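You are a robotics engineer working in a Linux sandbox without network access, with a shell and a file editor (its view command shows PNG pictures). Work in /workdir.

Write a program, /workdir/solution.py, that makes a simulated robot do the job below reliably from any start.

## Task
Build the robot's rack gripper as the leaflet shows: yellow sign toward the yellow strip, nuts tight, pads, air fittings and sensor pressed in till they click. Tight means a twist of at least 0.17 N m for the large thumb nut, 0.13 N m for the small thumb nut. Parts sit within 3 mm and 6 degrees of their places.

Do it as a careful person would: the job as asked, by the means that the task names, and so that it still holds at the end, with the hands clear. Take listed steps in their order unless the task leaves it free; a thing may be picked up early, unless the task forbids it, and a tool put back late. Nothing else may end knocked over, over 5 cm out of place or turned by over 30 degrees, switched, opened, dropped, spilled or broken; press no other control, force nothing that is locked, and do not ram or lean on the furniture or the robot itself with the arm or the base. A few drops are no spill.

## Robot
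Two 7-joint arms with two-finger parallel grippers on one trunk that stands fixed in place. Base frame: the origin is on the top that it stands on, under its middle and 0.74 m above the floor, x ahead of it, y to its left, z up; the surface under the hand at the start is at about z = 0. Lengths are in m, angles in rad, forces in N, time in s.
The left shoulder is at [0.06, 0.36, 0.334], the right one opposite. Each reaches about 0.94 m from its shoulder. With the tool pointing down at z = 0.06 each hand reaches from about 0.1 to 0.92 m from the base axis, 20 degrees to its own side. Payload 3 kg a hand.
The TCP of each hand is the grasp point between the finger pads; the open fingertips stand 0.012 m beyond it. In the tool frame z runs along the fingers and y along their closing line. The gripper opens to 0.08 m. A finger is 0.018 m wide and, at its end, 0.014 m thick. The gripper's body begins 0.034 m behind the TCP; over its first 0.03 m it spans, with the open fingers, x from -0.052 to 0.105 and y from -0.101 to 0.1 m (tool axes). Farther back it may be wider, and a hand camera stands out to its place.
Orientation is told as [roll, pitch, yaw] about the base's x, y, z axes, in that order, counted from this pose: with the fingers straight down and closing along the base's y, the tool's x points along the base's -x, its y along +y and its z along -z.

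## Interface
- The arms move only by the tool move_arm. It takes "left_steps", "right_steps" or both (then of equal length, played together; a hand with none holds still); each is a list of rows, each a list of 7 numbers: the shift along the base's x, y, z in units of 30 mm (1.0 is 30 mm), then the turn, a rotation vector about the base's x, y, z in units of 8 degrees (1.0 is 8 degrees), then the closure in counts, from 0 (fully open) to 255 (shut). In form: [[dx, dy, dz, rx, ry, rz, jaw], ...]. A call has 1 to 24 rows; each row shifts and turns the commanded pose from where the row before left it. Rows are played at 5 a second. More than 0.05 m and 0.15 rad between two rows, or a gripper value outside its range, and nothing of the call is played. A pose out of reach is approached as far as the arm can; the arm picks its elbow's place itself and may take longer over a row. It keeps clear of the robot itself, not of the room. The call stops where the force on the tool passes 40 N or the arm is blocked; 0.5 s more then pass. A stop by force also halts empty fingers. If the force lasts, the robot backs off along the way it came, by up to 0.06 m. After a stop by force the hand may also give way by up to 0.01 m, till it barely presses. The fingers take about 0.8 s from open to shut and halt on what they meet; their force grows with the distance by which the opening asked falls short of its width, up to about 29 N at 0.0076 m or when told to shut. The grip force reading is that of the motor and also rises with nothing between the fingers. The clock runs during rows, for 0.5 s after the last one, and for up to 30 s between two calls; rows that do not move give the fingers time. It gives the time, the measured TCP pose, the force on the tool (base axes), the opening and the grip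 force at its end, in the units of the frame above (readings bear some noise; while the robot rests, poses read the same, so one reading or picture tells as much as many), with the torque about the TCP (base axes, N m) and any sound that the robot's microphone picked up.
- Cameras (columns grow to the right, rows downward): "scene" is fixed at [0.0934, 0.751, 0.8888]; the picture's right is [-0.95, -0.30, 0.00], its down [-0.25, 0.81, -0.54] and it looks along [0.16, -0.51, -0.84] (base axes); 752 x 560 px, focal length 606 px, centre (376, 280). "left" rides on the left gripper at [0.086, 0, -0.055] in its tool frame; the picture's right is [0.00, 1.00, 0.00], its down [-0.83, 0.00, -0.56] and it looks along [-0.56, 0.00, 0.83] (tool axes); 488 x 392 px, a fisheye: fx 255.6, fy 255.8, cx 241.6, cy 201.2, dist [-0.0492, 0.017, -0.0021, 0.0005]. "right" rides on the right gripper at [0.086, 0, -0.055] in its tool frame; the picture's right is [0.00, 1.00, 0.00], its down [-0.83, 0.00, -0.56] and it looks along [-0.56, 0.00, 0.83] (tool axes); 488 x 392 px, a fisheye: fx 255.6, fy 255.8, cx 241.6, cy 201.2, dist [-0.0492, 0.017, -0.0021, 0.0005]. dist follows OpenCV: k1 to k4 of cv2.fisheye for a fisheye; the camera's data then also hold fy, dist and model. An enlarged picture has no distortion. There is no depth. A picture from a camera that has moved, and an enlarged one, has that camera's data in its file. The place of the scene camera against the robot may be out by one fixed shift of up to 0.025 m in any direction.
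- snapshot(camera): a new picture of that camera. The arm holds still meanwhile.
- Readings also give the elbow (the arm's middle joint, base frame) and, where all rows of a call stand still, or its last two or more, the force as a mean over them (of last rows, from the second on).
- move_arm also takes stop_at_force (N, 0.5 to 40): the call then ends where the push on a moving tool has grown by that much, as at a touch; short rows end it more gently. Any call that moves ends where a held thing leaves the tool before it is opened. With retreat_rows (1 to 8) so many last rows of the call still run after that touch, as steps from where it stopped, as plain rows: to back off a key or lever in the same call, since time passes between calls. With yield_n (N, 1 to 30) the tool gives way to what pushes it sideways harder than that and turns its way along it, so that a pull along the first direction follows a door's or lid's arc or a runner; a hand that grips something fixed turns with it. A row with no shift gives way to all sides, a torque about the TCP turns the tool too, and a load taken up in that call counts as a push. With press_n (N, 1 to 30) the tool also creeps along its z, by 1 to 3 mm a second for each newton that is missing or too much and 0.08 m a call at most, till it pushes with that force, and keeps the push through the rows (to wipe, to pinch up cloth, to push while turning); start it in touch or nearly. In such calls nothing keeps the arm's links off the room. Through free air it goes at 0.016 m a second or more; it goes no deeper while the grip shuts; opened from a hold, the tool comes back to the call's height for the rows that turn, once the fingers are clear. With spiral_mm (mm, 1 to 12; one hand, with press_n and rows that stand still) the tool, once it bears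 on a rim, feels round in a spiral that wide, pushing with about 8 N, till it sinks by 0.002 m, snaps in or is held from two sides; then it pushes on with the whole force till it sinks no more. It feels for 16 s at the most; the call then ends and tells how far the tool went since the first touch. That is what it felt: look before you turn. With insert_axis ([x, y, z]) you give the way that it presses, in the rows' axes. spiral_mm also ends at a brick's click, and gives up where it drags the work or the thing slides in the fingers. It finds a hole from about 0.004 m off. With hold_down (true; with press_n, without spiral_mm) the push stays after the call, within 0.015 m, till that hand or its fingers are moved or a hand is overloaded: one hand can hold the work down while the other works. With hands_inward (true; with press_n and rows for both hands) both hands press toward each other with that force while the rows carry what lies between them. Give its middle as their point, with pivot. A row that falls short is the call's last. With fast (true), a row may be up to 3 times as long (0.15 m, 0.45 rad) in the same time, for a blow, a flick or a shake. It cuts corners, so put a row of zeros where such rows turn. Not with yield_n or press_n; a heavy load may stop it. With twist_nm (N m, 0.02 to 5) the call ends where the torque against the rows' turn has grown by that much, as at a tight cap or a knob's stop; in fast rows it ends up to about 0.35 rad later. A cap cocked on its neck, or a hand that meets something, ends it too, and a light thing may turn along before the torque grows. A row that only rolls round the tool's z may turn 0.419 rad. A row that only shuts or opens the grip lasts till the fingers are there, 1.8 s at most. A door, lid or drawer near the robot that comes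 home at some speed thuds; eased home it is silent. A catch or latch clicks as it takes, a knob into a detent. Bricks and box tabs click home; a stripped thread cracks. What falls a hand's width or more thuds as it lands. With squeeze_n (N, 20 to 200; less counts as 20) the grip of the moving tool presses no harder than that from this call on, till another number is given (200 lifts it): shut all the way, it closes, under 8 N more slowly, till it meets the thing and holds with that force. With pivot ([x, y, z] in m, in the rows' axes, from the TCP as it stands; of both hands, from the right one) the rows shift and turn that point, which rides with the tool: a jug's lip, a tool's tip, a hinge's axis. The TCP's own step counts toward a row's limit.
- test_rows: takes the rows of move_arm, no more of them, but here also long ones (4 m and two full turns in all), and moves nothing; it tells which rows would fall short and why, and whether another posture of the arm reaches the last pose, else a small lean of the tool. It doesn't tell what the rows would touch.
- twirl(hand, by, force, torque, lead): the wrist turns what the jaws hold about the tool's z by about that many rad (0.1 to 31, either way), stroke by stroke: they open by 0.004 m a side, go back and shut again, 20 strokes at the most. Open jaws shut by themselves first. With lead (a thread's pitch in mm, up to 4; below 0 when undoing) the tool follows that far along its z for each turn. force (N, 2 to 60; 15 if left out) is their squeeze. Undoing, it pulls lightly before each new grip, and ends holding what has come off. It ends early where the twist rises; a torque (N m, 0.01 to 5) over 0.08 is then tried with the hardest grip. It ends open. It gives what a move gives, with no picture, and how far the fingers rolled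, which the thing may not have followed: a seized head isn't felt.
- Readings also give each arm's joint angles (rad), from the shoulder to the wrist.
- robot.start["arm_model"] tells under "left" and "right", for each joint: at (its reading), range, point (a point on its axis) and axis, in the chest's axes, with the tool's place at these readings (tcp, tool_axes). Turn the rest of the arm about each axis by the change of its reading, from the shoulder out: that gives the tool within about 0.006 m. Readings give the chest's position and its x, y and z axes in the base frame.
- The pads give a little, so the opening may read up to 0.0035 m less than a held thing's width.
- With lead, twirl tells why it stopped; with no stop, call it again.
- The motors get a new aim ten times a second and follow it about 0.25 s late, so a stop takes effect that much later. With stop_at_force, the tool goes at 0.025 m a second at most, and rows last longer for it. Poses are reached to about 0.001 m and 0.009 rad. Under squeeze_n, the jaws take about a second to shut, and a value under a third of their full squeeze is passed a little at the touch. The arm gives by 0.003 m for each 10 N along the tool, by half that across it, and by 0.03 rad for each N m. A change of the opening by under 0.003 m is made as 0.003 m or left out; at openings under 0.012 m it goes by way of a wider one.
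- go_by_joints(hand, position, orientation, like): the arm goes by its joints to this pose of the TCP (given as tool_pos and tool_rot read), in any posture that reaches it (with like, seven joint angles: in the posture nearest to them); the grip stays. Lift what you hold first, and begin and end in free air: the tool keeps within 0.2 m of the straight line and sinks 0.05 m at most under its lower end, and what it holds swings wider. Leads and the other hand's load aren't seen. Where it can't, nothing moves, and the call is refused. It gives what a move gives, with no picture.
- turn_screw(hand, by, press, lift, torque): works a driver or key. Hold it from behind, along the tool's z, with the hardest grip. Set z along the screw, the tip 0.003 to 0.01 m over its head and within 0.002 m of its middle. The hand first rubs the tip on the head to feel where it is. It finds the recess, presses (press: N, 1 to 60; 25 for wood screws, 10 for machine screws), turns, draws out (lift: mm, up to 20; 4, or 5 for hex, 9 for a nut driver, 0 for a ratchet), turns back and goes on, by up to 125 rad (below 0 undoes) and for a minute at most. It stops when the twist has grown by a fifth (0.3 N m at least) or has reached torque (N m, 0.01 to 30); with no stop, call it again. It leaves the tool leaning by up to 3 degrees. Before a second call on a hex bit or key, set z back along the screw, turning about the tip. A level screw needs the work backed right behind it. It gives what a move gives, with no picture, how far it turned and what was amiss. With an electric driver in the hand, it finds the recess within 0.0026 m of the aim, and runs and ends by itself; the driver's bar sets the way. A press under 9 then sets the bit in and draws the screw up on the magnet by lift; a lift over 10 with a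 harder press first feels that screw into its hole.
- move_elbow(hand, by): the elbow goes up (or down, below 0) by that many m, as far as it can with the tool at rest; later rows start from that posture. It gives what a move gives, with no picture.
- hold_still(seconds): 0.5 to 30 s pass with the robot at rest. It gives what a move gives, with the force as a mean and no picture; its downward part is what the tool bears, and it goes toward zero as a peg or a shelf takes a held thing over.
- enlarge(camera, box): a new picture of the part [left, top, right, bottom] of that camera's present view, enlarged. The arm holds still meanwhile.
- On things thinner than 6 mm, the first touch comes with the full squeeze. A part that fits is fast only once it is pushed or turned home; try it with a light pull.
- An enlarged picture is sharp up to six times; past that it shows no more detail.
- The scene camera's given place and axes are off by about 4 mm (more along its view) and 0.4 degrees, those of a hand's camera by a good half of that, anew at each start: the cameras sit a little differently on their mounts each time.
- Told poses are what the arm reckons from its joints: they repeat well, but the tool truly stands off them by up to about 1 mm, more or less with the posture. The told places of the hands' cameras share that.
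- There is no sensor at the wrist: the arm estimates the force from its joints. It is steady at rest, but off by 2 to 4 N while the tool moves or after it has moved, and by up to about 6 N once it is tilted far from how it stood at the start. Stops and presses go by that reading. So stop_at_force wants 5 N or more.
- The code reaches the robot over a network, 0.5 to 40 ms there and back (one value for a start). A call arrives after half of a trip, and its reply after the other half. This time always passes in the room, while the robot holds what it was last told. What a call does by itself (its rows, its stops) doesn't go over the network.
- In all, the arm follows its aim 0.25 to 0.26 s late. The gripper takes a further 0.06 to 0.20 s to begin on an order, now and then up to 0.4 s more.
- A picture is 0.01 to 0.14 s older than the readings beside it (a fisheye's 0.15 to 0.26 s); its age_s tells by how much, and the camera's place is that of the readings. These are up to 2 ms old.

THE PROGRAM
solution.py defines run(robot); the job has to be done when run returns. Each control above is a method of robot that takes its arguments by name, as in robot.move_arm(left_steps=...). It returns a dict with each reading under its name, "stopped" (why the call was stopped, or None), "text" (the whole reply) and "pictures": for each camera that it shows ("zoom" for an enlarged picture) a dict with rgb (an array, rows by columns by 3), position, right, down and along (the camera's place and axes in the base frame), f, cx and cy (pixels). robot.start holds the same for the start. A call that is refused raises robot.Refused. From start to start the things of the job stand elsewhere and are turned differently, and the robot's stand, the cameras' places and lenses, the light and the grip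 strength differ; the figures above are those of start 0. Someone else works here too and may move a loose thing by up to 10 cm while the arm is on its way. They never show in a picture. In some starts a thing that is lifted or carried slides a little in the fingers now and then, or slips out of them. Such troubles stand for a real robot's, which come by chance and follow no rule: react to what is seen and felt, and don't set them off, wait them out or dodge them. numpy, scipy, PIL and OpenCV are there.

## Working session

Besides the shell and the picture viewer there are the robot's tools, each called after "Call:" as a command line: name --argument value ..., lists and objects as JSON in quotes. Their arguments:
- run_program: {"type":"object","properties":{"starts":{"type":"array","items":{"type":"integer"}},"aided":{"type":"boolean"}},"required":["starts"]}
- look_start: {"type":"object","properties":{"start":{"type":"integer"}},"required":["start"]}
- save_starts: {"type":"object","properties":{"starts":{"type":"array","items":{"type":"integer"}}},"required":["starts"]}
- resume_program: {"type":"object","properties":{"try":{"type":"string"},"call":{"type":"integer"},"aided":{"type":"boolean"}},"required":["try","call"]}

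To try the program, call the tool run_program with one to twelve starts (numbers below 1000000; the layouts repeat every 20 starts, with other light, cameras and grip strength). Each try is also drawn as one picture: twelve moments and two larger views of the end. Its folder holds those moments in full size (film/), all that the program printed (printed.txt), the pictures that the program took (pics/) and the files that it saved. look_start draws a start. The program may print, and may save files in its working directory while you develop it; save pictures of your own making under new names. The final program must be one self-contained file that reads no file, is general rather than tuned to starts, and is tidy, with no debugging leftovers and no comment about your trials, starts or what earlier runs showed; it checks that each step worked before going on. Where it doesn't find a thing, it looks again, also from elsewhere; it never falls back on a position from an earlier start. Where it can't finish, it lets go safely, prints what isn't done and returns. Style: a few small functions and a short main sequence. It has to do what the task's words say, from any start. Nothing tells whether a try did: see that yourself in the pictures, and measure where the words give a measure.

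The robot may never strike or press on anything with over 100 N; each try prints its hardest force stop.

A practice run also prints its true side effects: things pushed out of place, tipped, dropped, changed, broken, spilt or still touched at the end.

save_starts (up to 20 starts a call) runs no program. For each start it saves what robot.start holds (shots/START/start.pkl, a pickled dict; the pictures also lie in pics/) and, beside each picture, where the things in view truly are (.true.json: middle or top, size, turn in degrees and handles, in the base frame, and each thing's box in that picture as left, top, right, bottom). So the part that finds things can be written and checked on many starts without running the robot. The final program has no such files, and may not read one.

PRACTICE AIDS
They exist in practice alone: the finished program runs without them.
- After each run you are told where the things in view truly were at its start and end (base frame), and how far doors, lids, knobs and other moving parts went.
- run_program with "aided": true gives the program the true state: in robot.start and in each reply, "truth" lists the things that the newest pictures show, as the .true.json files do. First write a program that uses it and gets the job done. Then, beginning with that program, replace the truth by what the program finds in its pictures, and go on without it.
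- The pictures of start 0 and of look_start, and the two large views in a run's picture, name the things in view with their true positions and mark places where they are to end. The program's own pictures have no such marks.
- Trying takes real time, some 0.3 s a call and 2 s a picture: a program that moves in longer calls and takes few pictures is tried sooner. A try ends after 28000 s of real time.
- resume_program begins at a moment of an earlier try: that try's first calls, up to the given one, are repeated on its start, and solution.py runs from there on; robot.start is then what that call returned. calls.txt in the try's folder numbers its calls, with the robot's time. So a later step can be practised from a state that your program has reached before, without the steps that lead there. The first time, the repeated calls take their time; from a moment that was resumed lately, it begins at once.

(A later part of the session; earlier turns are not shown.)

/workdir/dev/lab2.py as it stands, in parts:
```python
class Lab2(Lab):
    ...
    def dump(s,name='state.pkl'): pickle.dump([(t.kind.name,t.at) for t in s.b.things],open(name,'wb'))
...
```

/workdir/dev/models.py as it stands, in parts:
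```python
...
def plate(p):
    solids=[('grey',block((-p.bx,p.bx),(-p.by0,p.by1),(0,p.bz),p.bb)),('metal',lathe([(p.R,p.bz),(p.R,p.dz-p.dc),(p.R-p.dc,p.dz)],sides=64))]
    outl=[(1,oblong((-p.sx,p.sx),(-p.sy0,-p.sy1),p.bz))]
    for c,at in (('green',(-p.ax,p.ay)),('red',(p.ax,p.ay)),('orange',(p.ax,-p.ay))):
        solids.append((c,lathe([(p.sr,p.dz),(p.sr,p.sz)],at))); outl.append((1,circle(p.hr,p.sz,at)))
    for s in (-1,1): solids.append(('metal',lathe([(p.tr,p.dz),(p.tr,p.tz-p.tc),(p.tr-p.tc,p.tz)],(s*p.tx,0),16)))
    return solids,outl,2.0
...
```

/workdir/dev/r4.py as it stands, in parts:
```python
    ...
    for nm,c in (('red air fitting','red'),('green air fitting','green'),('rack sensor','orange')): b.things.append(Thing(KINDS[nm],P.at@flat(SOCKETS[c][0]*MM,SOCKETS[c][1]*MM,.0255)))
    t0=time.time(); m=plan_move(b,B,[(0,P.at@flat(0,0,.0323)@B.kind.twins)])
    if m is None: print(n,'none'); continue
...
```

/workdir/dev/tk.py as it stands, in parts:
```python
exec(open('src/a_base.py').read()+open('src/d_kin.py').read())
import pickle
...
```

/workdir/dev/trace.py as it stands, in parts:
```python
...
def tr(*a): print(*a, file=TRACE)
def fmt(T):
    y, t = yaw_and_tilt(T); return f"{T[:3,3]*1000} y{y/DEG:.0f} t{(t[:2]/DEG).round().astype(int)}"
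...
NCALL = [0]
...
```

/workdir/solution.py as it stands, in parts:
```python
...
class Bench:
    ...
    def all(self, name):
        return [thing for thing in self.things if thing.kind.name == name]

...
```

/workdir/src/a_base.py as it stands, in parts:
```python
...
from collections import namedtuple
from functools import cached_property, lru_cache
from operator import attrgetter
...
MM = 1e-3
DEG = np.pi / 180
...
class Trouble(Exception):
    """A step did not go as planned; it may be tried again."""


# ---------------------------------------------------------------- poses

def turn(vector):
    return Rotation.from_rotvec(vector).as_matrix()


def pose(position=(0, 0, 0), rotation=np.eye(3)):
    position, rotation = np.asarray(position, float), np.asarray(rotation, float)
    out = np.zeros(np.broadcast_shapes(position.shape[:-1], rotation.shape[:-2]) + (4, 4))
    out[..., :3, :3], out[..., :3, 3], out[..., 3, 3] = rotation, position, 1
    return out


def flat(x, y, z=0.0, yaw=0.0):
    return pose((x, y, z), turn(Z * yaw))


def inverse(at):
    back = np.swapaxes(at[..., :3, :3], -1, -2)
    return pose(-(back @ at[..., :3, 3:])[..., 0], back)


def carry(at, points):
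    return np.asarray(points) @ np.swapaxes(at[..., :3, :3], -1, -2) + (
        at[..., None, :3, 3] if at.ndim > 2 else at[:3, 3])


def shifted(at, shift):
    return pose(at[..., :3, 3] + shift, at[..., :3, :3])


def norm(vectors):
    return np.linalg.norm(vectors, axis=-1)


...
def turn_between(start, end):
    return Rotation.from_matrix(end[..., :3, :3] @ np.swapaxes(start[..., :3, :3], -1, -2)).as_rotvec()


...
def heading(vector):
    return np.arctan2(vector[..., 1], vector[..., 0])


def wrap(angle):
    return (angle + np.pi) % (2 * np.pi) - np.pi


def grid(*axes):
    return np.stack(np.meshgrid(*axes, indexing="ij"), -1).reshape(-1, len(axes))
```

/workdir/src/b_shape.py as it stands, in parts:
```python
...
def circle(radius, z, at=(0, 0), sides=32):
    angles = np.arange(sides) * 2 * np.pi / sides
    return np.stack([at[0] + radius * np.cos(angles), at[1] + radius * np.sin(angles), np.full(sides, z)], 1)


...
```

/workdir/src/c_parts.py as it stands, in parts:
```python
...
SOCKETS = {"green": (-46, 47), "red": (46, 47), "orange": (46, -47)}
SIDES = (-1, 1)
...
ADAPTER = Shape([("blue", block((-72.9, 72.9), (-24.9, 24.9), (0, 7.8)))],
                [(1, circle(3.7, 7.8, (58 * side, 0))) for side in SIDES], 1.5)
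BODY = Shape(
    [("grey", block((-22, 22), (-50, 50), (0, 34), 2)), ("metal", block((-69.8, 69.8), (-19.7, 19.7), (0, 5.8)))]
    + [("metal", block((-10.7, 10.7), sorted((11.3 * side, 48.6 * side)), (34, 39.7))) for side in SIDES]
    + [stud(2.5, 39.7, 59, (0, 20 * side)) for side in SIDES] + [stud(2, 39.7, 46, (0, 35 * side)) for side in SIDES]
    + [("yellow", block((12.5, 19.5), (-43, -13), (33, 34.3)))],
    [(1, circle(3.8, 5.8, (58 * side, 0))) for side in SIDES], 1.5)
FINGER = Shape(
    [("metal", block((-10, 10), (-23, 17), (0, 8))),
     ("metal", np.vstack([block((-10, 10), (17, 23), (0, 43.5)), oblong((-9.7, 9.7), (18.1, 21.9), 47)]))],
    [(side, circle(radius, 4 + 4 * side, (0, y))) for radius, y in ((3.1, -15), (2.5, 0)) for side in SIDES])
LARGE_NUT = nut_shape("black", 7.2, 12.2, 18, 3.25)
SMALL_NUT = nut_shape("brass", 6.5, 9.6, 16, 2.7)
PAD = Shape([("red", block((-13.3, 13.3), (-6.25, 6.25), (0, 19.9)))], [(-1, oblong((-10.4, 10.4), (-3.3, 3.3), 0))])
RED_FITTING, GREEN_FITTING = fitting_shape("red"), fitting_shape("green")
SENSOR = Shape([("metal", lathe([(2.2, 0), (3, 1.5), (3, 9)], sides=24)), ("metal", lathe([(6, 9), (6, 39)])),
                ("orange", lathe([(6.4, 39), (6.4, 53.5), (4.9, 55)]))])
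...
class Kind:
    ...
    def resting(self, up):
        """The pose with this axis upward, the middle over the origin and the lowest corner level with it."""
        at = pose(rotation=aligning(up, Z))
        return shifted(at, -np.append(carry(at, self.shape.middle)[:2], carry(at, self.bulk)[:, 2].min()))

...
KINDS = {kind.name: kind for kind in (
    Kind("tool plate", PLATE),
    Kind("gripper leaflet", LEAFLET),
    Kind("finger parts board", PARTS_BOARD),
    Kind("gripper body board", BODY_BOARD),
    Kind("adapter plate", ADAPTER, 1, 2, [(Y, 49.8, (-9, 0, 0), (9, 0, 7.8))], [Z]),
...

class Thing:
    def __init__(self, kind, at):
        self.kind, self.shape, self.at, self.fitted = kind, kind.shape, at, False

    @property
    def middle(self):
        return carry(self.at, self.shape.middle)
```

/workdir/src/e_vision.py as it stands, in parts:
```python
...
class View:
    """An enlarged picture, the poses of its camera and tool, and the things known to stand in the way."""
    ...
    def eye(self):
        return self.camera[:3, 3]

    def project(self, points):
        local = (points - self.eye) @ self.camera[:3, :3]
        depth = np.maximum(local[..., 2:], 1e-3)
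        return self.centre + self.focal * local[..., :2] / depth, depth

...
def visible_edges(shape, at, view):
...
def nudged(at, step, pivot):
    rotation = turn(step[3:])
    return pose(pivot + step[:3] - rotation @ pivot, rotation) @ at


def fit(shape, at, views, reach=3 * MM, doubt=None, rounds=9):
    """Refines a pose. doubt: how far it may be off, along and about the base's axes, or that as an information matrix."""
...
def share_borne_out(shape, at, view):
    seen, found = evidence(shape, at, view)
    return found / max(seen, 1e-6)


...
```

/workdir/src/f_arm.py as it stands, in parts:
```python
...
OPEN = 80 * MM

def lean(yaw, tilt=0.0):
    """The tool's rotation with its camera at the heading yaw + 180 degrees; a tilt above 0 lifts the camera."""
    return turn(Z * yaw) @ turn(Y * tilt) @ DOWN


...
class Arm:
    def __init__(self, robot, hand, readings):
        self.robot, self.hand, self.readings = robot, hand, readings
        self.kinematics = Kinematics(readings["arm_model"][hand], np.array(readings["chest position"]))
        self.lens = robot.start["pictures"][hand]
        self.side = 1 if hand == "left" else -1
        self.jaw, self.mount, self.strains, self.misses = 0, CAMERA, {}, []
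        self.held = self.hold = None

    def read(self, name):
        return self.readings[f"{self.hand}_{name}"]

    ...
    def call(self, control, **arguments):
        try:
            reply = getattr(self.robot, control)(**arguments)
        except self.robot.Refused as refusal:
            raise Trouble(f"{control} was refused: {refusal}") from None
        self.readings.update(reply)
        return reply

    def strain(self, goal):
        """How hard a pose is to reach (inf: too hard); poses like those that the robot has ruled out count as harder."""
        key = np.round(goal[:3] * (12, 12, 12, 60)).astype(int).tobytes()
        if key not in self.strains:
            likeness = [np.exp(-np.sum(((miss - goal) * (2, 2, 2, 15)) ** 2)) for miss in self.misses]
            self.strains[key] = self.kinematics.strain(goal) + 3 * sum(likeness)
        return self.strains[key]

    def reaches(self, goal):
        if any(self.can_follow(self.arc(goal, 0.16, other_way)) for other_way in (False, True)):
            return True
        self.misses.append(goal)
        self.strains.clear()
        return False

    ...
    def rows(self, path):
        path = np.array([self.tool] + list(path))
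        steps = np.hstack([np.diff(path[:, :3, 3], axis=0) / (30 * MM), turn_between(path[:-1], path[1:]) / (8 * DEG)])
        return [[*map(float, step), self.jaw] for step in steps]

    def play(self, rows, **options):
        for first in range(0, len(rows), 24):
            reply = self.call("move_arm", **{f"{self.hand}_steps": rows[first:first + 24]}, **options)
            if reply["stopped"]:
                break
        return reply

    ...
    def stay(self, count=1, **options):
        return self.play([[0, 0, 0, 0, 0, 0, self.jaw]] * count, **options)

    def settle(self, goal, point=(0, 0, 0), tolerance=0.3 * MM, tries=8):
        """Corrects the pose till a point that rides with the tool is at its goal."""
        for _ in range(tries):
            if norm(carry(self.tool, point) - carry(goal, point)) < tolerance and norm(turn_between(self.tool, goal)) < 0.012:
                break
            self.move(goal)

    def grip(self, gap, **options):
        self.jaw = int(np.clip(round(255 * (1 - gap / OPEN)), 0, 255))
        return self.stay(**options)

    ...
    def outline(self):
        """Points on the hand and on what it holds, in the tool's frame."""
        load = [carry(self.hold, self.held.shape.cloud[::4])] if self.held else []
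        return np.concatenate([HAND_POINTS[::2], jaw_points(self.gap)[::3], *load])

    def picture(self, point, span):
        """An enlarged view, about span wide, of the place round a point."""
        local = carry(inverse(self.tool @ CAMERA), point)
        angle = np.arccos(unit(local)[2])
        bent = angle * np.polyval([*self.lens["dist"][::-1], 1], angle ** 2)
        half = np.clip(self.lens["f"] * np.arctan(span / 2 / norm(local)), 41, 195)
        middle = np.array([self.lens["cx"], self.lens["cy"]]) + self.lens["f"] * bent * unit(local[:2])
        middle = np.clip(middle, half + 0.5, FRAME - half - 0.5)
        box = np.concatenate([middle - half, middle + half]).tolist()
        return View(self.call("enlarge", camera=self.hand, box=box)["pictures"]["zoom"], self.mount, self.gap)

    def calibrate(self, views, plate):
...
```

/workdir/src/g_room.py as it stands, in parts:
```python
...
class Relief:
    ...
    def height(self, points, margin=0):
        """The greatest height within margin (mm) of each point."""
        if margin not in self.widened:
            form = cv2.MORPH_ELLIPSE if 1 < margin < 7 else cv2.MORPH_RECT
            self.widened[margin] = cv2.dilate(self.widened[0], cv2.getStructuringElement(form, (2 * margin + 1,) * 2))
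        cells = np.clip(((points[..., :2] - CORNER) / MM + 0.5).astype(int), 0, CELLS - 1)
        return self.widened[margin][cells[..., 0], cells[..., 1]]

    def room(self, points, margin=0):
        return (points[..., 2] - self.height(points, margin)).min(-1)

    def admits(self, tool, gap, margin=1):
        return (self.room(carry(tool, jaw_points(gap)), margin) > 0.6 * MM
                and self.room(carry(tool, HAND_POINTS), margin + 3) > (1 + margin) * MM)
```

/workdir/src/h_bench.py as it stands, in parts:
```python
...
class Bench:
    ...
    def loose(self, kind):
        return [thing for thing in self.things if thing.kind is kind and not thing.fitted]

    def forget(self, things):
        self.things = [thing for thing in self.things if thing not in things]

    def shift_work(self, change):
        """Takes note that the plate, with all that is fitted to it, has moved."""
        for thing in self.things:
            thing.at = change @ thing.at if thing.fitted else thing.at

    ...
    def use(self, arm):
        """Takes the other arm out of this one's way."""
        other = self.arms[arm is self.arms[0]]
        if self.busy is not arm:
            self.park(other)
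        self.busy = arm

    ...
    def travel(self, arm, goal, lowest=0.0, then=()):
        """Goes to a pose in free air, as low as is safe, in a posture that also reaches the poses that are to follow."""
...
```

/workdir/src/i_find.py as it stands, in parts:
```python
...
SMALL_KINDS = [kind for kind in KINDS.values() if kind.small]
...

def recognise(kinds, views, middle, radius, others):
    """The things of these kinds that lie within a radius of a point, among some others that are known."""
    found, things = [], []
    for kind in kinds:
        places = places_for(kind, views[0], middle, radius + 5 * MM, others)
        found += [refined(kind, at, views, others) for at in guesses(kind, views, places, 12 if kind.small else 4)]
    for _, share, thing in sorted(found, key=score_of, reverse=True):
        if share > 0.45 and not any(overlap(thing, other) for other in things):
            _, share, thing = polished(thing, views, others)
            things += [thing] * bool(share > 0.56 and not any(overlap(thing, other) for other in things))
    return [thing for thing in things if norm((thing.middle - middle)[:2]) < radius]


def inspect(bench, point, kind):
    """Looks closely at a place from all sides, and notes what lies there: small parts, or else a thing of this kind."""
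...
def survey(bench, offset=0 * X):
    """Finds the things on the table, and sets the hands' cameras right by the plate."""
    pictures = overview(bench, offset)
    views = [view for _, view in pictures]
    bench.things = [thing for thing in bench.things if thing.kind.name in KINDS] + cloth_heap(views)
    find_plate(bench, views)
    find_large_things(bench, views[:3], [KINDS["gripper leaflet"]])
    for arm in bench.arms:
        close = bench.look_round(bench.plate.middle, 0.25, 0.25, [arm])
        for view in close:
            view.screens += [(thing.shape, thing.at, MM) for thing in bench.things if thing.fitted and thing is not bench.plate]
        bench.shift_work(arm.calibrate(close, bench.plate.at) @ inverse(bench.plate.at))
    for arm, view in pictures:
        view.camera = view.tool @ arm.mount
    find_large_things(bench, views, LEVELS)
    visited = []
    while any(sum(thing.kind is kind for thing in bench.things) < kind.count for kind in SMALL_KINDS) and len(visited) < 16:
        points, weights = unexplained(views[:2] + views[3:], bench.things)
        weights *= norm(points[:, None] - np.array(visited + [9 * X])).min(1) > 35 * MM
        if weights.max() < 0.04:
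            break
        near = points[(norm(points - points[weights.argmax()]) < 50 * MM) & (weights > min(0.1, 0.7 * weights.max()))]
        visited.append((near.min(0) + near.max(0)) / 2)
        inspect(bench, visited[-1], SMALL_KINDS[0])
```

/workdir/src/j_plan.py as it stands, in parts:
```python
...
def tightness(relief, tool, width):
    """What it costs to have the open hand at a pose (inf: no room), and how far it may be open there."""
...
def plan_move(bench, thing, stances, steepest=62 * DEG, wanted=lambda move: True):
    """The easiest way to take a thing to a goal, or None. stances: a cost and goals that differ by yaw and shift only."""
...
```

```bash
cd /workdir; cat > src/k_skills.py <<'EOF'


# ---------------------------------------------------------------- taking a part and putting it somewhere

SLIPS = [np.zeros(6)] + [side * np.array(slip) for side in SIDES
                         for slip in ((3 * MM, 0, 0, 0, 0, 0), (0, 0, 3 * MM, 0, 0, 0), (0, 0, 0, 0, 0.25, 0))]


def span_for(thing):
    return min(0.2, max(0.07, 3 * thing.shape.radius))


def hover(bench, arm, tool, least):
    """The pose straight over another at which the hand and its load are well clear of everything."""
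    return shifted(tool, Z * max(least, 10 * MM - bench.relief().room(carry(tool, arm.outline()), 7)))


def measure(bench, view, thing, reach, doubt, start=None):
    """Where a view shows a thing to be, and how well it bears that out."""
    view = view.behind([other for other in bench.things if other is not thing and other.kind.name != "cloth"])
    at = fit(thing.shape, thing.at if start is None else start, [view], reach, doubt)
    return at, share_borne_out(thing.shape, at, view)


def check_place(bench, arm, thing, doubt, reach=3 * MM):
    """Looks whether a thing is where it should be, and notes its exact pose."""
    at, share = measure(bench, arm.picture(thing.middle, span_for(thing)), thing, reach, doubt)
    if share < 0.42:
        raise Missing(thing)
    thing.at = at


def check_hold(bench, arm, view):
    """Notes how the held part sits between the fingers; it may have slid or swung there."""
    thing, axes = arm.held, np.kron(np.eye(2), view.tool[:3, :3])
    thing.at = view.tool @ arm.hold
    doubt = axes @ np.diag(np.array([1.5 * MM, 0.5 * MM, 1.5 * MM, 0.03, 0.1, 0.03]) ** -2.0) @ axes.T
    fits = [measure(bench, view, thing, 2 * MM, doubt, nudged(thing.at, axes @ slip, view.tool[:3, 3])) for slip in SLIPS]
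    thing.at, share = fits[np.argmax([share + 0.05 * (number == 0) for number, (_, share) in enumerate(fits)])]
    if share < 0.4:
        raise Trouble(f"the {thing.kind.name} doesn't sit in the hand as it should")
    arm.hold = inverse(view.tool) @ thing.at


def check_work(bench, view, base, reach):
    """Notes where the work now stands, by one part of it."""
    at, share = measure(bench, view, base, reach, (reach / 2, reach / 2, 0.4 * MM, 0.001, 0.001, 3 * reach))
    if share < 0.42:
        raise Missing(bench.plate)
    bench.shift_work(at @ inverse(base.at))


def lower(arm, goal, step=1.5 * MM):
    """Goes gently down to a pose or till something bears the load; gives the height that is left."""
    for _ in range(2):
        if (arm.tool - goal)[2, 3] > 1.2 * MM:
            arm.move(shifted(goal, -2 * MM * Z), step=step, stop_at_force=9)
    return (arm.tool - goal)[2, 3]


def take(bench, move):
    arm, thing = move.arm, move.thing
    bench.use(arm)
    arm.grip(move.opening)
    bench.travel(arm, hover(bench, arm, thing.at @ move.grip, 30 * MM), then=[thing.at @ move.grip])
    check_place(bench, arm, thing, (2 * MM, 2 * MM, 0.7 * MM) + (0.03 if thing.kind.small else 0.005,) * 2 + (0.05,))
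    tool = thing.at @ move.grip
    arm.move(tool, step=4 * MM, stop_at_force=12)
    if (arm.tool - tool)[2, 3] > 2 * MM and arm.move(tool, step=2 * MM, stop_at_force=12)["stopped"]:
        raise Missing(thing)
    arm.settle(tool, tolerance=0.7 * MM, tries=3)
    arm.grip(0)
    if not -4 * MM < arm.gap - move.width < 2 * MM:
        arm.grip(move.opening)
        raise Missing(thing)
    seen = inverse(arm.tool) @ thing.at
    arm.held, arm.hold, arm.origin = thing, shifted(seen, -Y * (seen @ move.grip)[1, 3]), arm.tool
    arm.move(hover(bench, arm, arm.tool, 30 * MM), step=12 * MM)
    check_hold(bench, arm, arm.picture(carry(arm.tool @ arm.hold, thing.shape.middle), span_for(thing)))


def let_go(bench, arm):
    """Opens the hand as far as there is room, and lifts it off."""
    opening = tightness(bench.relief(), arm.tool, arm.gap + MM)[1]
    arm.held.at, arm.held = arm.tool @ arm.hold, None
    arm.grip(opening or max(arm.gap + 7 * MM, 13 * MM))
    arm.move(hover(bench, arm, arm.tool, 30 * MM), step=12 * MM)


def set_down(bench, move):
    arm, thing = move.arm, move.thing
    tool = move.goal @ inverse(arm.hold)
    bench.travel(arm, hover(bench, arm, tool, 25 * MM), then=[tool])
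    check_hold(bench, arm, arm.picture(carry(arm.tool @ arm.hold, thing.shape.middle), span_for(thing)))
    tool = move.goal @ inverse(arm.hold)
    arm.move(shifted(tool, 8 * MM * Z), step=12 * MM)
    lower(arm, tool)
    let_go(bench, arm)
    thing.at = move.goal


def line_up(bench, arm, base, place, rise):
    """Brings the held part just over its place on the base, by eye; gives the tool pose at which it is home."""
    def home():
        return base.at @ place @ inverse(arm.hold)

    thing = arm.held
    above = hover(bench, arm, shifted(home(), Z * rise), 15 * MM)
    bench.travel(arm, above, above[2, 3], then=[home()])
    check_work(bench, arm.picture(bench.plate.middle, 0.24), bench.plate, 6 * MM)
    for clearance in (6 * MM, 2 * MM, 2 * MM):
        before = home()
        arm.move(shifted(before, Z * (rise + clearance)), step=12 * MM)
        view = arm.picture(carry(base.at @ place, Z * (rise + thing.shape.middle[2] / 2)), span_for(thing) + 0.02)
        check_hold(bench, arm, view)
        check_work(bench, view, base, 2 * MM)
        if not bench.relief().admits(shifted(home(), MM * Z), arm.gap, 0):
            raise Trouble(f"there is no room for the hand as the {thing.kind.name} now sits in it")
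        if clearance < 3 * MM and norm(carry(before, arm.hold[:3, 3]) - carry(home(), arm.hold[:3, 3])) < 0.7 * MM:
            break
    arm.settle(shifted(home(), Z * (rise + MM)), arm.hold[:3, 3])
    return home()
EOF
cat > src/l_job.py <<'EOF'


# ---------------------------------------------------------------- fitting the parts

def slide_on(bench, arm, base, place):
    """Lowers the held part into or over its seat, as far as it goes by itself."""
    kind = arm.held.kind
    rise, proud = WAYS[kind.shape]
    for feel in (False, True, True):
        home = line_up(bench, arm, base, place, rise)
        left = lower(arm, shifted(home, Z * proud))
        if left > 2.2 * MM and feel:
            arm.stay(3, press_n=8, spiral_mm=4, insert_axis=[0, 0, -1])
            left = lower(arm, shifted(arm.tool, Z * (home[2, 3] + proud - arm.tool[2, 3])))
        if left < 2.2 * MM:
            return
        arm.move(shifted(arm.tool, Z * (home[2, 3] + rise + 6 * MM - arm.tool[2, 3])), step=6 * MM)
    raise Trouble(f"the {kind.name} doesn't go onto its seat")


def press_home(arm):
    """Pushes straight down, harder and harder, till there is a click."""
    for force in (28, 35):
        if arm.clicks == 0:
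            arm.move(shifted(arm.tool, -16 * MM * Z), step=MM, stop_at_force=force - max(0.0, arm.read("force")[2]))
    return arm.clicks > 0


def stroke_arc(bench, nut, seat):
    """The arm, and its poses over the widest clockwise stroke round a nut for which there is room."""
    relief, width = bench.relief(nut), 2 * nut.shape.corners[:, 0].max()
    top, yaws = seat[2, 3] + nut.shape.corners[:, 2].max(), np.arange(360, -360, -5) * DEG
    options = []
    for lift in (1, 2.5, 4):
        poses = [pose((*nut.at[:2, 3], top + lift * MM), lean(yaw)) for yaw in yaws]
        free = np.array([relief.admits(at, width + 5 * MM) for at in poses])
        for arm in bench.arms:
            strains = np.array([arm.strain(at) if clear else np.inf for at, clear in zip(poses, free)])
            options += [(strains[first:first + count].max() + 12 / count + lift / 20 + 0.2 * (arm is not bench.busy), arm, poses[first:first + count])
                        for first in range(72) for count in range(7, 32, 2)]
    for cost, arm, poses in sorted(options, key=lambda option: option[0])[:40]:
        if cost < np.inf and all(arm.reaches(at) for at in (poses[0], poses[-1])):
            return arm, poses
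    raise Trouble(f"there is no room to turn the {nut.kind.name}")


def stroke(arm, poses, width, **options):
    """Grips anew at the start of the arc and turns along it; gives whether the twist stopped it."""
    arm.jaw = jaw_for(width + 5 * MM)
    back = [at for at in poses[::-1] if wrap(heading(at[:, 0]) - heading(arm.tool[:, 0])) > -0.05 or at is poses[0]]
    arm.play(arm.rows([arm.tool] * 2 + back[::4] + poses[:1] * 3))
    arm.grip(0)
    if not -4 * MM < arm.gap - width < 2 * MM:
        raise Trouble("the nut isn't between the fingers")
    turns = np.array_split(np.full(len(poses) - 1, -5 / 8), np.ceil((len(poses) - 1) / 4))
    return bool(arm.play([[0, 0, 0, 0, 0, float(part.sum()), arm.jaw] for part in turns], **options)["stopped"])


def tighten(bench, nut, base, place):
    seat, width = base.at @ place, 2 * nut.shape.corners[:, 0].max()
    arm, poses = stroke_arc(bench, nut, seat)
    bench.use(arm)
    arm.grip(width + 5 * MM)
    bench.travel(arm, hover(bench, arm, poses[0], 20 * MM), then=poses[::3])
    check_place(bench, arm, nut, (MM, MM, 4 * MM, 0.03, 0.03, 0.01))
    poses = [pose((*nut.at[:2, 3], at[2, 3]), at[:3, :3]) for at in poses]
    arm.move(poses[0], step=4 * MM, stop_at_force=12)
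    for number in range(70):
        if stroke(arm, poses, width, twist_nm=0.3, **({"press_n": 4} if number < 0 else {})):
            break
        if number % 6 == 5:
            check_place(bench, arm, nut, (MM, MM, 4 * MM, 0.03, 0.03, 0.01))
    arm.stay(3)
    arm.grip(width + 5 * MM)
    arm.stay(3)
    arm.move(hover(bench, arm, arm.tool, 20 * MM), step=12 * MM)
    check_place(bench, arm, nut, (MM, MM, 4 * MM, 0.03, 0.03, 0.01))


def free_spots(bench, thing):
    """A few bare places of the table, with room round them, near a thing."""
    relief, spots = bench.relief(thing), []
    points = grid(np.arange(0.24, 0.6, 0.02), np.arange(-0.36, 0.5, 0.02), [0])
    crowding = 4 * (relief.height(points, 45) > 0) + 10 * relief.height(points, 70) + 5 * relief.height(points, 110)
    for point in points[np.argsort(crowding + norm(points - thing.middle) + 2 * abs(points[:, 0] - 0.42))]:
        if len(spots) < 3 and all(norm(point - spot) > 0.08 for spot in spots):
            spots.append(point)
    return spots


def in_reach(move):
    return move.arm.reaches(move.thing.at @ move.grip) and move.arm.reaches(move.goal @ move.grip)


def plan_regrip(bench, thing):
    """A move that lays a thing down in the open, in the handiest stance that one grip can bring it to."""
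    goals = np.array([flat(*spot[:2], 0, yaw) for spot in free_spots(bench, thing) for yaw in np.arange(12) * 30 * DEG])
    for up in thing.kind.rests:
        stances = [(0, goals @ thing.kind.resting(up) @ twin) for twin in thing.kind.twins[:1 if up[2] else None]]
        move = plan_move(bench, thing, stances, wanted=in_reach)
        if move:
            return move
    return None


def fetch(bench, kind, seat):
    """Gets a part of this kind into a hand, by a grip that can bring it to the seat."""
    for _ in range(5):
        things = bench.loose(kind)
        if not things:
            raise Missing(Thing(kind, seat))
        moves = [plan_move(bench, thing, [(0, seat @ kind.twins)], wanted=in_reach) for thing in things]
        move = min(filter(None, moves), key=attrgetter("cost"), default=None)
        if move:
            take(bench, move)
            return move
        neighbours = [other for other in bench.things if other.kind.small and not other.fitted and other not in things
                      and any(norm(other.middle - thing.middle) < 0.08 for thing in things)]
        move = next(filter(None, (plan_regrip(bench, thing) for thing in things + neighbours)), None)
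        if move is None:
            break
        take(bench, move)
        set_down(bench, move)
    raise Trouble(f"no grip is found for the {kind.name}")


def mount(bench, kind, base, place):
    move = fetch(bench, kind, base.at @ place)
    arm, thing = move.arm, move.thing
    place = place @ kind.twins[norm((base.at @ place @ kind.twins - move.goal)[:, :3, 0]).argmin()]
    arm.clicks = 0
    slide_on(bench, arm, base, place)
    if kind.shape in PUSH_FITS and not press_home(arm):
        print("NO CLICK")
    let_go(bench, arm)
    thing.at, thing.fitted = shifted(base.at @ place, Z * WAYS[kind.shape][1] * (kind.shape in NUTS)), True
    check_place(bench, arm, thing, (MM, MM, 3 * MM, 0.03, 0.03, 0.03))
    if kind.shape in NUTS:
        tighten(bench, thing, base, place)
    return thing


def recover(bench, trouble):
    """Frees the hands, and finds again whatever has gone astray."""
    strays = [trouble.thing] if isinstance(trouble, Missing) else []
    for arm in bench.arms:
        if arm.held and arm.gap > 2 * MM:
            strays.append(arm.held)
            arm.move(hover(bench, arm, arm.tool, 30 * MM), step=12 * MM)
            bench.travel(arm, hover(bench, arm, arm.origin, 30 * MM), then=[arm.origin])
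            arm.move(shifted(arm.origin, 10 * MM * Z), step=4 * MM, stop_at_force=12)
            lower(arm, arm.origin)
            let_go(bench, arm)
        elif arm.held:
            strays.append(arm.held)
            arm.held.at, arm.held = arm.tool @ arm.hold, None
        arm.move(hover(bench, arm, arm.tool, 0), step=12 * MM)
    for thing in strays:
        if thing is not bench.plate:
            bench.forget([thing])
            inspect(bench, thing.middle, thing.kind)
    if bench.plate in strays or bench.lacks():
        survey(bench, np.append(np.random.default_rng().uniform(-0.03, 0.03, 2), 0))


def install(bench, name, base, x, y, z, yaw=0.0):
    """Fits a part at a place (mm) on a base, trying again after each mishap."""
    for _ in range(6):
        try:
            return mount(bench, KINDS[name], base, flat(x * MM, y * MM, z * MM, yaw))
        except Trouble as trouble:
            print(f"While fitting the {name}: {trouble}.")
            recover(bench, trouble)
    raise Trouble(f"the {name} isn't fitted")


def build(bench):
    survey(bench)
    for name, colour in (("red air fitting", "red"), ("green air fitting", "green"), ("rack sensor", "orange")):
        install(bench, name, bench.plate, *SOCKETS[colour], 25.5)
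    install(bench, "adapter plate", bench.plate, 0, 0, 24.3)
    body = install(bench, "gripper body", bench.plate, 0, 0, 32.3)
    for side in SIDES:
        install(bench, "large thumb nut", bench.plate, 58 * side, 0, 38.3)
    fingers = [install(bench, "gripper finger", body, 0, 35 * side, 40, (1 - side) * 90 * DEG) for side in SIDES]
    for side in SIDES:
        install(bench, "small thumb nut", body, 0, 20 * side, 48)
    for finger in fingers:
        install(bench, "finger pad", finger, 0, 20, 30)


def run(robot):
    bench = Bench(robot)
    try:
        build(bench)
        print("The rack gripper is built.")
    except Trouble as trouble:
        print(f"The rack gripper isn't finished: {trouble}.")
EOF
python3 - <<'EOF'
import re
def sub(p,a,b):
    s=open(p).read(); assert a in s,(p,a); open(p,'w').write(s.replace(a,b,1))
sub('src/a_base.py','''    """A step did not go as planned; it may be tried again."""
''','''    """A step did not go as planned; it may be tried again."""


class Missing(Trouble):
    def __init__(self, thing):
        super().__init__(f"the {thing.kind.name} isn't where it should be")
        self.thing = thing
''')
sub('src/a_base.py','from functools','from copy import copy\nfrom functools')
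sub('src/e_vision.py','''    def project(self''','''    def behind(self, things):
        """The same view, with these things known to stand in the way."""
        view = copy(self)
        view.screens = self.screens + [(thing.shape, thing.at, 0.5 * MM) for thing in things]
        return view

    def project(self''')
sub('src/f_arm.py','''        self.jaw = int(np.clip(round(255 * (1 - gap / OPEN)), 0, 255))
''','''        self.jaw = jaw_for(gap)
''')
sub('src/f_arm.py','''def lean(yaw''','''def jaw_for(gap):
    return int(np.clip(round(255 * (1 - gap / OPEN)), 0, 255))


def lean(yaw''')
sub('src/f_arm.py','''        self.held = self.hold = None
''','''        self.held = self.hold = self.origin = None
        self.clicks = 0
''')
sub('src/f_arm.py','''        self.readings.update(reply)
''','''        self.readings.update(reply)
        self.clicks += any(sound in str(reply.get("heard")) for sound in ("snap", "click"))
        if self.held and "left the tool" in str(reply.get("stopped")):
            raise Trouble(f"the {self.held.kind.name} slipped out of the hand")
''')
sub('src/f_arm.py','''        return View(self.call("enlarge", camera=self.hand, box=box)["pictures"]["zoom"], self.mount, self.gap)
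''','''        view = View(self.call("enlarge", camera=self.hand, box=box)["pictures"]["zoom"], self.mount, self.gap)
        if self.held:
            self.held.at = view.tool @ self.hold
        return view
''')
sub('src/h_bench.py','''    def forget(self''','''    def lacks(self):
        return [kind for kind in KINDS.values() if kind.clamps and sum(thing.kind is kind for thing in self.things) < kind.count]

    def forget(self''')
sub('src/i_find.py','while any(sum(thing.kind is kind for thing in bench.things) < kind.count for kind in SMALL_KINDS) and','while any(kind.small for kind in bench.lacks()) and')
sub('src/c_parts.py','''

class Thing:''','''
NUTS, PUSH_FITS = (LARGE_NUT, SMALL_NUT), (RED_FITTING, GREEN_FITTING, SENSOR, PAD)
# How far over its place a part first meets its seat, and how far over it it stops till it is pressed or turned.
WAYS = {shape: (rise * MM, proud * MM) for shape, rise, proud in (
    (RED_FITTING, 10, 2), (GREEN_FITTING, 10, 2), (SENSOR, 10, 2), (ADAPTER, 28, 0), (BODY, 20, 0), (FINGER, 20, 0),
    (LARGE_NUT, 14, 6.5), (SMALL_NUT, 12, 5.5), (PAD, 18, 4))}


class Thing:''')
EOF
cat >> dev/trace.py <<'EOF'

def _wrap2():
    import time
    g = globals(); pics = [0]; truth = {}
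    def true_of(thing, at=None):
        m = carry(thing.at if at is None else at, thing.shape.middle)
        c = [t for t in LAST.get("truth", []) if t["name"] == thing.kind.name]
        if not c: return ""
        t = min(c, key=lambda t: norm(m - t["centre"])); return f"true{(np.array(t['centre']) - m) * 1000} tilt{t.get('tilt')}"
    picture = Arm.picture
    def _picture(self, *a):
        v = picture(self, *a); pics[0] += 1; v.number = pics[0]; LAST["truth"] = self.readings.get("truth", []); return v
    Arm.picture = _picture
    measure_ = g["measure"]; drawn = {}
    def _measure(bench, view, thing, reach, doubt, start=None):
        at, share = measure_(bench, view, thing, reach, doubt, start)
        LAST.setdefault("shares", []).append(round(share, 2)); LAST["view"] = view
        return at, share
    g["measure"] = _measure
    def sketch(bench, view, things):
        im = drawn.setdefault(view.number, np.clip(view.image[:, :, ::-1] * 1.25, 0, 255).astype(np.uint8).copy())
        for t in things:
            for p in view.project(visible_edges(t.shape, t.at, view.behind([o for o in bench.things if o is not t]))[0])[0]:
                cv2.circle(im, tuple(np.round(p * 16).astype(int)), 10, (255, 0, 255), -1, cv2.LINE_AA, 4)
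        cv2.imwrite(f"v{view.number:03d}.jpg", im)
        for k in list(drawn)[:-3]: del drawn[k]
    def checker(name, which):
        f = g[name]
        def w(*a, **k):
            thing = which(*a); LAST["shares"] = []
            before = thing.at if name != "check_hold" else a[2].tool @ a[1].hold
            try: return f(*a, **k)
            finally:
                if LAST["shares"]:
                    v = LAST["view"]
                    tr(f"   {name} v{v.number} {thing.kind.name} d", (thing.middle - carry(before, thing.shape.middle)) * 1000, turn_between(before, thing.at) / DEG, "z", round(thing.at[2, 3] * 1000, 1), *LAST["shares"], true_of(thing))
                    sketch(a[0], v, [thing])
        g[name] = w
    checker("check_place", lambda b, a, t, *r: t); checker("check_hold", lambda b, a, v: a.held); checker("check_work", lambda b, v, t, r: t)
    def logged(name, say):
        f = g[name]
        def w(*a, **k):
            t0 = time.process_time(); r = f(*a, **k); tr(f"== {name} cpu {time.process_time() - t0:.1f}", say(r, *a)); return r
        g[name] = w
    logged("plan_move", lambda m, b, t, *a: f"{t.kind.name} " + (f"{m.arm.hand} cost {m.cost:.2f} w{m.width*1000:.0f}/{m.opening*1000:.0f} pick {fmt(t.at @ m.grip)} place {fmt(m.goal @ m.grip)}" if m else "NONE"))
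    logged("recognise", lambda r, *a: " | ".join(f"{t.kind.name} {t.middle*1000} tilt{np.arccos(t.at[2,2])/DEG:.0f} {true_of(t)}" for t in r))
    logged("stroke_arc", lambda r, *a: f"{r[0].hand} {fmt(r[1][0])} .. {fmt(r[1][-1])}")
    logged("survey", lambda r, b, *a: f"lacks {[k.name for k in b.lacks()]}")
    for name in ("mount", "recover"):
        def outer(name=name, f=g[name]):
            def w(bench, *a):
                tr(f"#### {name}", a[0].name if name == "mount" else repr(a[0]))
                if name == "mount":
                    STATES.append(dict(call=NCALL[0], things=[(t.kind.name, t.at, t.fitted) for t in bench.things if t.kind.name in KINDS], mounts=[x.mount for x in bench.arms], busy=bench.busy and bench.busy.hand))
                    pickle.dump(STATES, open("states.pkl", "wb"))
                return f(bench, *a)
            g[name] = w
        outer()
LAST, STATES = {}, []
_wrap2()
EOF
dev/build.sh dev/trace.py
```

```text
1707 solution.py
```

Call:
run_program --starts '[0]' --aided true

```text
start 0: the program ran to its end; ended at 1471 s after 954 calls; force stops 1, the hardest at 40 N; side effects: none; picture: runs/022_start0/film.png
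truly, at the start (base frame, m): tool plate middle [0.38, 0.195, 0.026], turned -83.0 degrees; adapter plate middle [0.4, 0.431, 0.022], turned -107.0 degrees; gripper body middle [0.299, 0.533, 0.041], turned -117.0 degrees; gripper finger middle [0.386, 0.027, 0.035], turned 116.0 degrees; gripper finger middle [0.406, -0.03, 0.035], turned -159.0 degrees; large thumb nut middle [0.223, -0.042, 0.009], turned 169.0 degrees; small thumb nut middle [0.29, -0.175, 0.008], turned 178.0 degrees; finger pad middle [0.389, -0.106, 0.018], turned -30.0 degrees; large thumb nut middle [0.216, 0.004, 0.009], turned 10.0 degrees; small thumb nut middle [0.22, -0.176, 0.008], turned -134.0 degrees; finger pad middle [0.435, -0.144, 0.018], turned 179.0 degrees; green air fitting middle [0.421, -0.226, 0.007], turned 132.0 degrees; red air fitting middle [0.334, -0.112, 0.018], turned 168.0 degrees; rack sensor middle [0.444, -0.1, 0.043], turned -90.0 degrees; gripper leaflet middle [0.643, 0.116, 0.133], turned -91.0 degrees; finger parts board middle [0.352, -0.04, 0.012], turned -90.0 degrees
truly, at the end (base frame, m): tool plate middle [0.381, 0.196, 0.026], turned -84.0 degrees; adapter plate middle [0.385, 0.196, 0.028], turned 96.0 degrees; gripper body middle [0.385, 0.196, 0.062], turned -84.0 degrees; gripper finger middle [0.386, 0.027, 0.035], turned 116.0 degrees; gripper finger middle [0.406, -0.03, 0.035], turned -159.0 degrees; large thumb nut middle [0.5, -0.281, 0.009], turned 157.0 degrees; small thumb nut middle [0.29, -0.175, 0.008], turned 178.0 degrees; finger pad middle [0.389, -0.106, 0.018], turned -30.0 degrees; small thumb nut middle [0.22, -0.176, 0.008], turned -134.0 degrees; finger pad middle [0.435, -0.144, 0.018], turned 179.0 degrees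; green air fitting middle [0.426, 0.247, 0.043], turned -23.0 degrees; red air fitting middle [0.436, 0.155, 0.043], turned -60.0 degrees; rack sensor middle [0.342, 0.146, 0.053], turned -51.0 degrees; finger parts board middle [0.352, -0.04, 0.012], turned -90.0 degrees; gripper leaflet middle [0.643, 0.116, 0.133], turned -91.0 degrees
While fitting the large thumb nut: the tool plate isn't where it should be.
While fitting the large thumb nut: the large thumb nut slipped out of the hand.
While fitting the large thumb nut: no grip is found for the large thumb nut.
While fitting the large thumb nut: no grip is found for the large thumb nut.
While fitting the large thumb nut: no grip is found for the large thumb nut.
While fitting the large thumb nut: no grip is found for the large thumb nut.
The rack gripper isn't finished: the large thumb nut isn't fitted.
```

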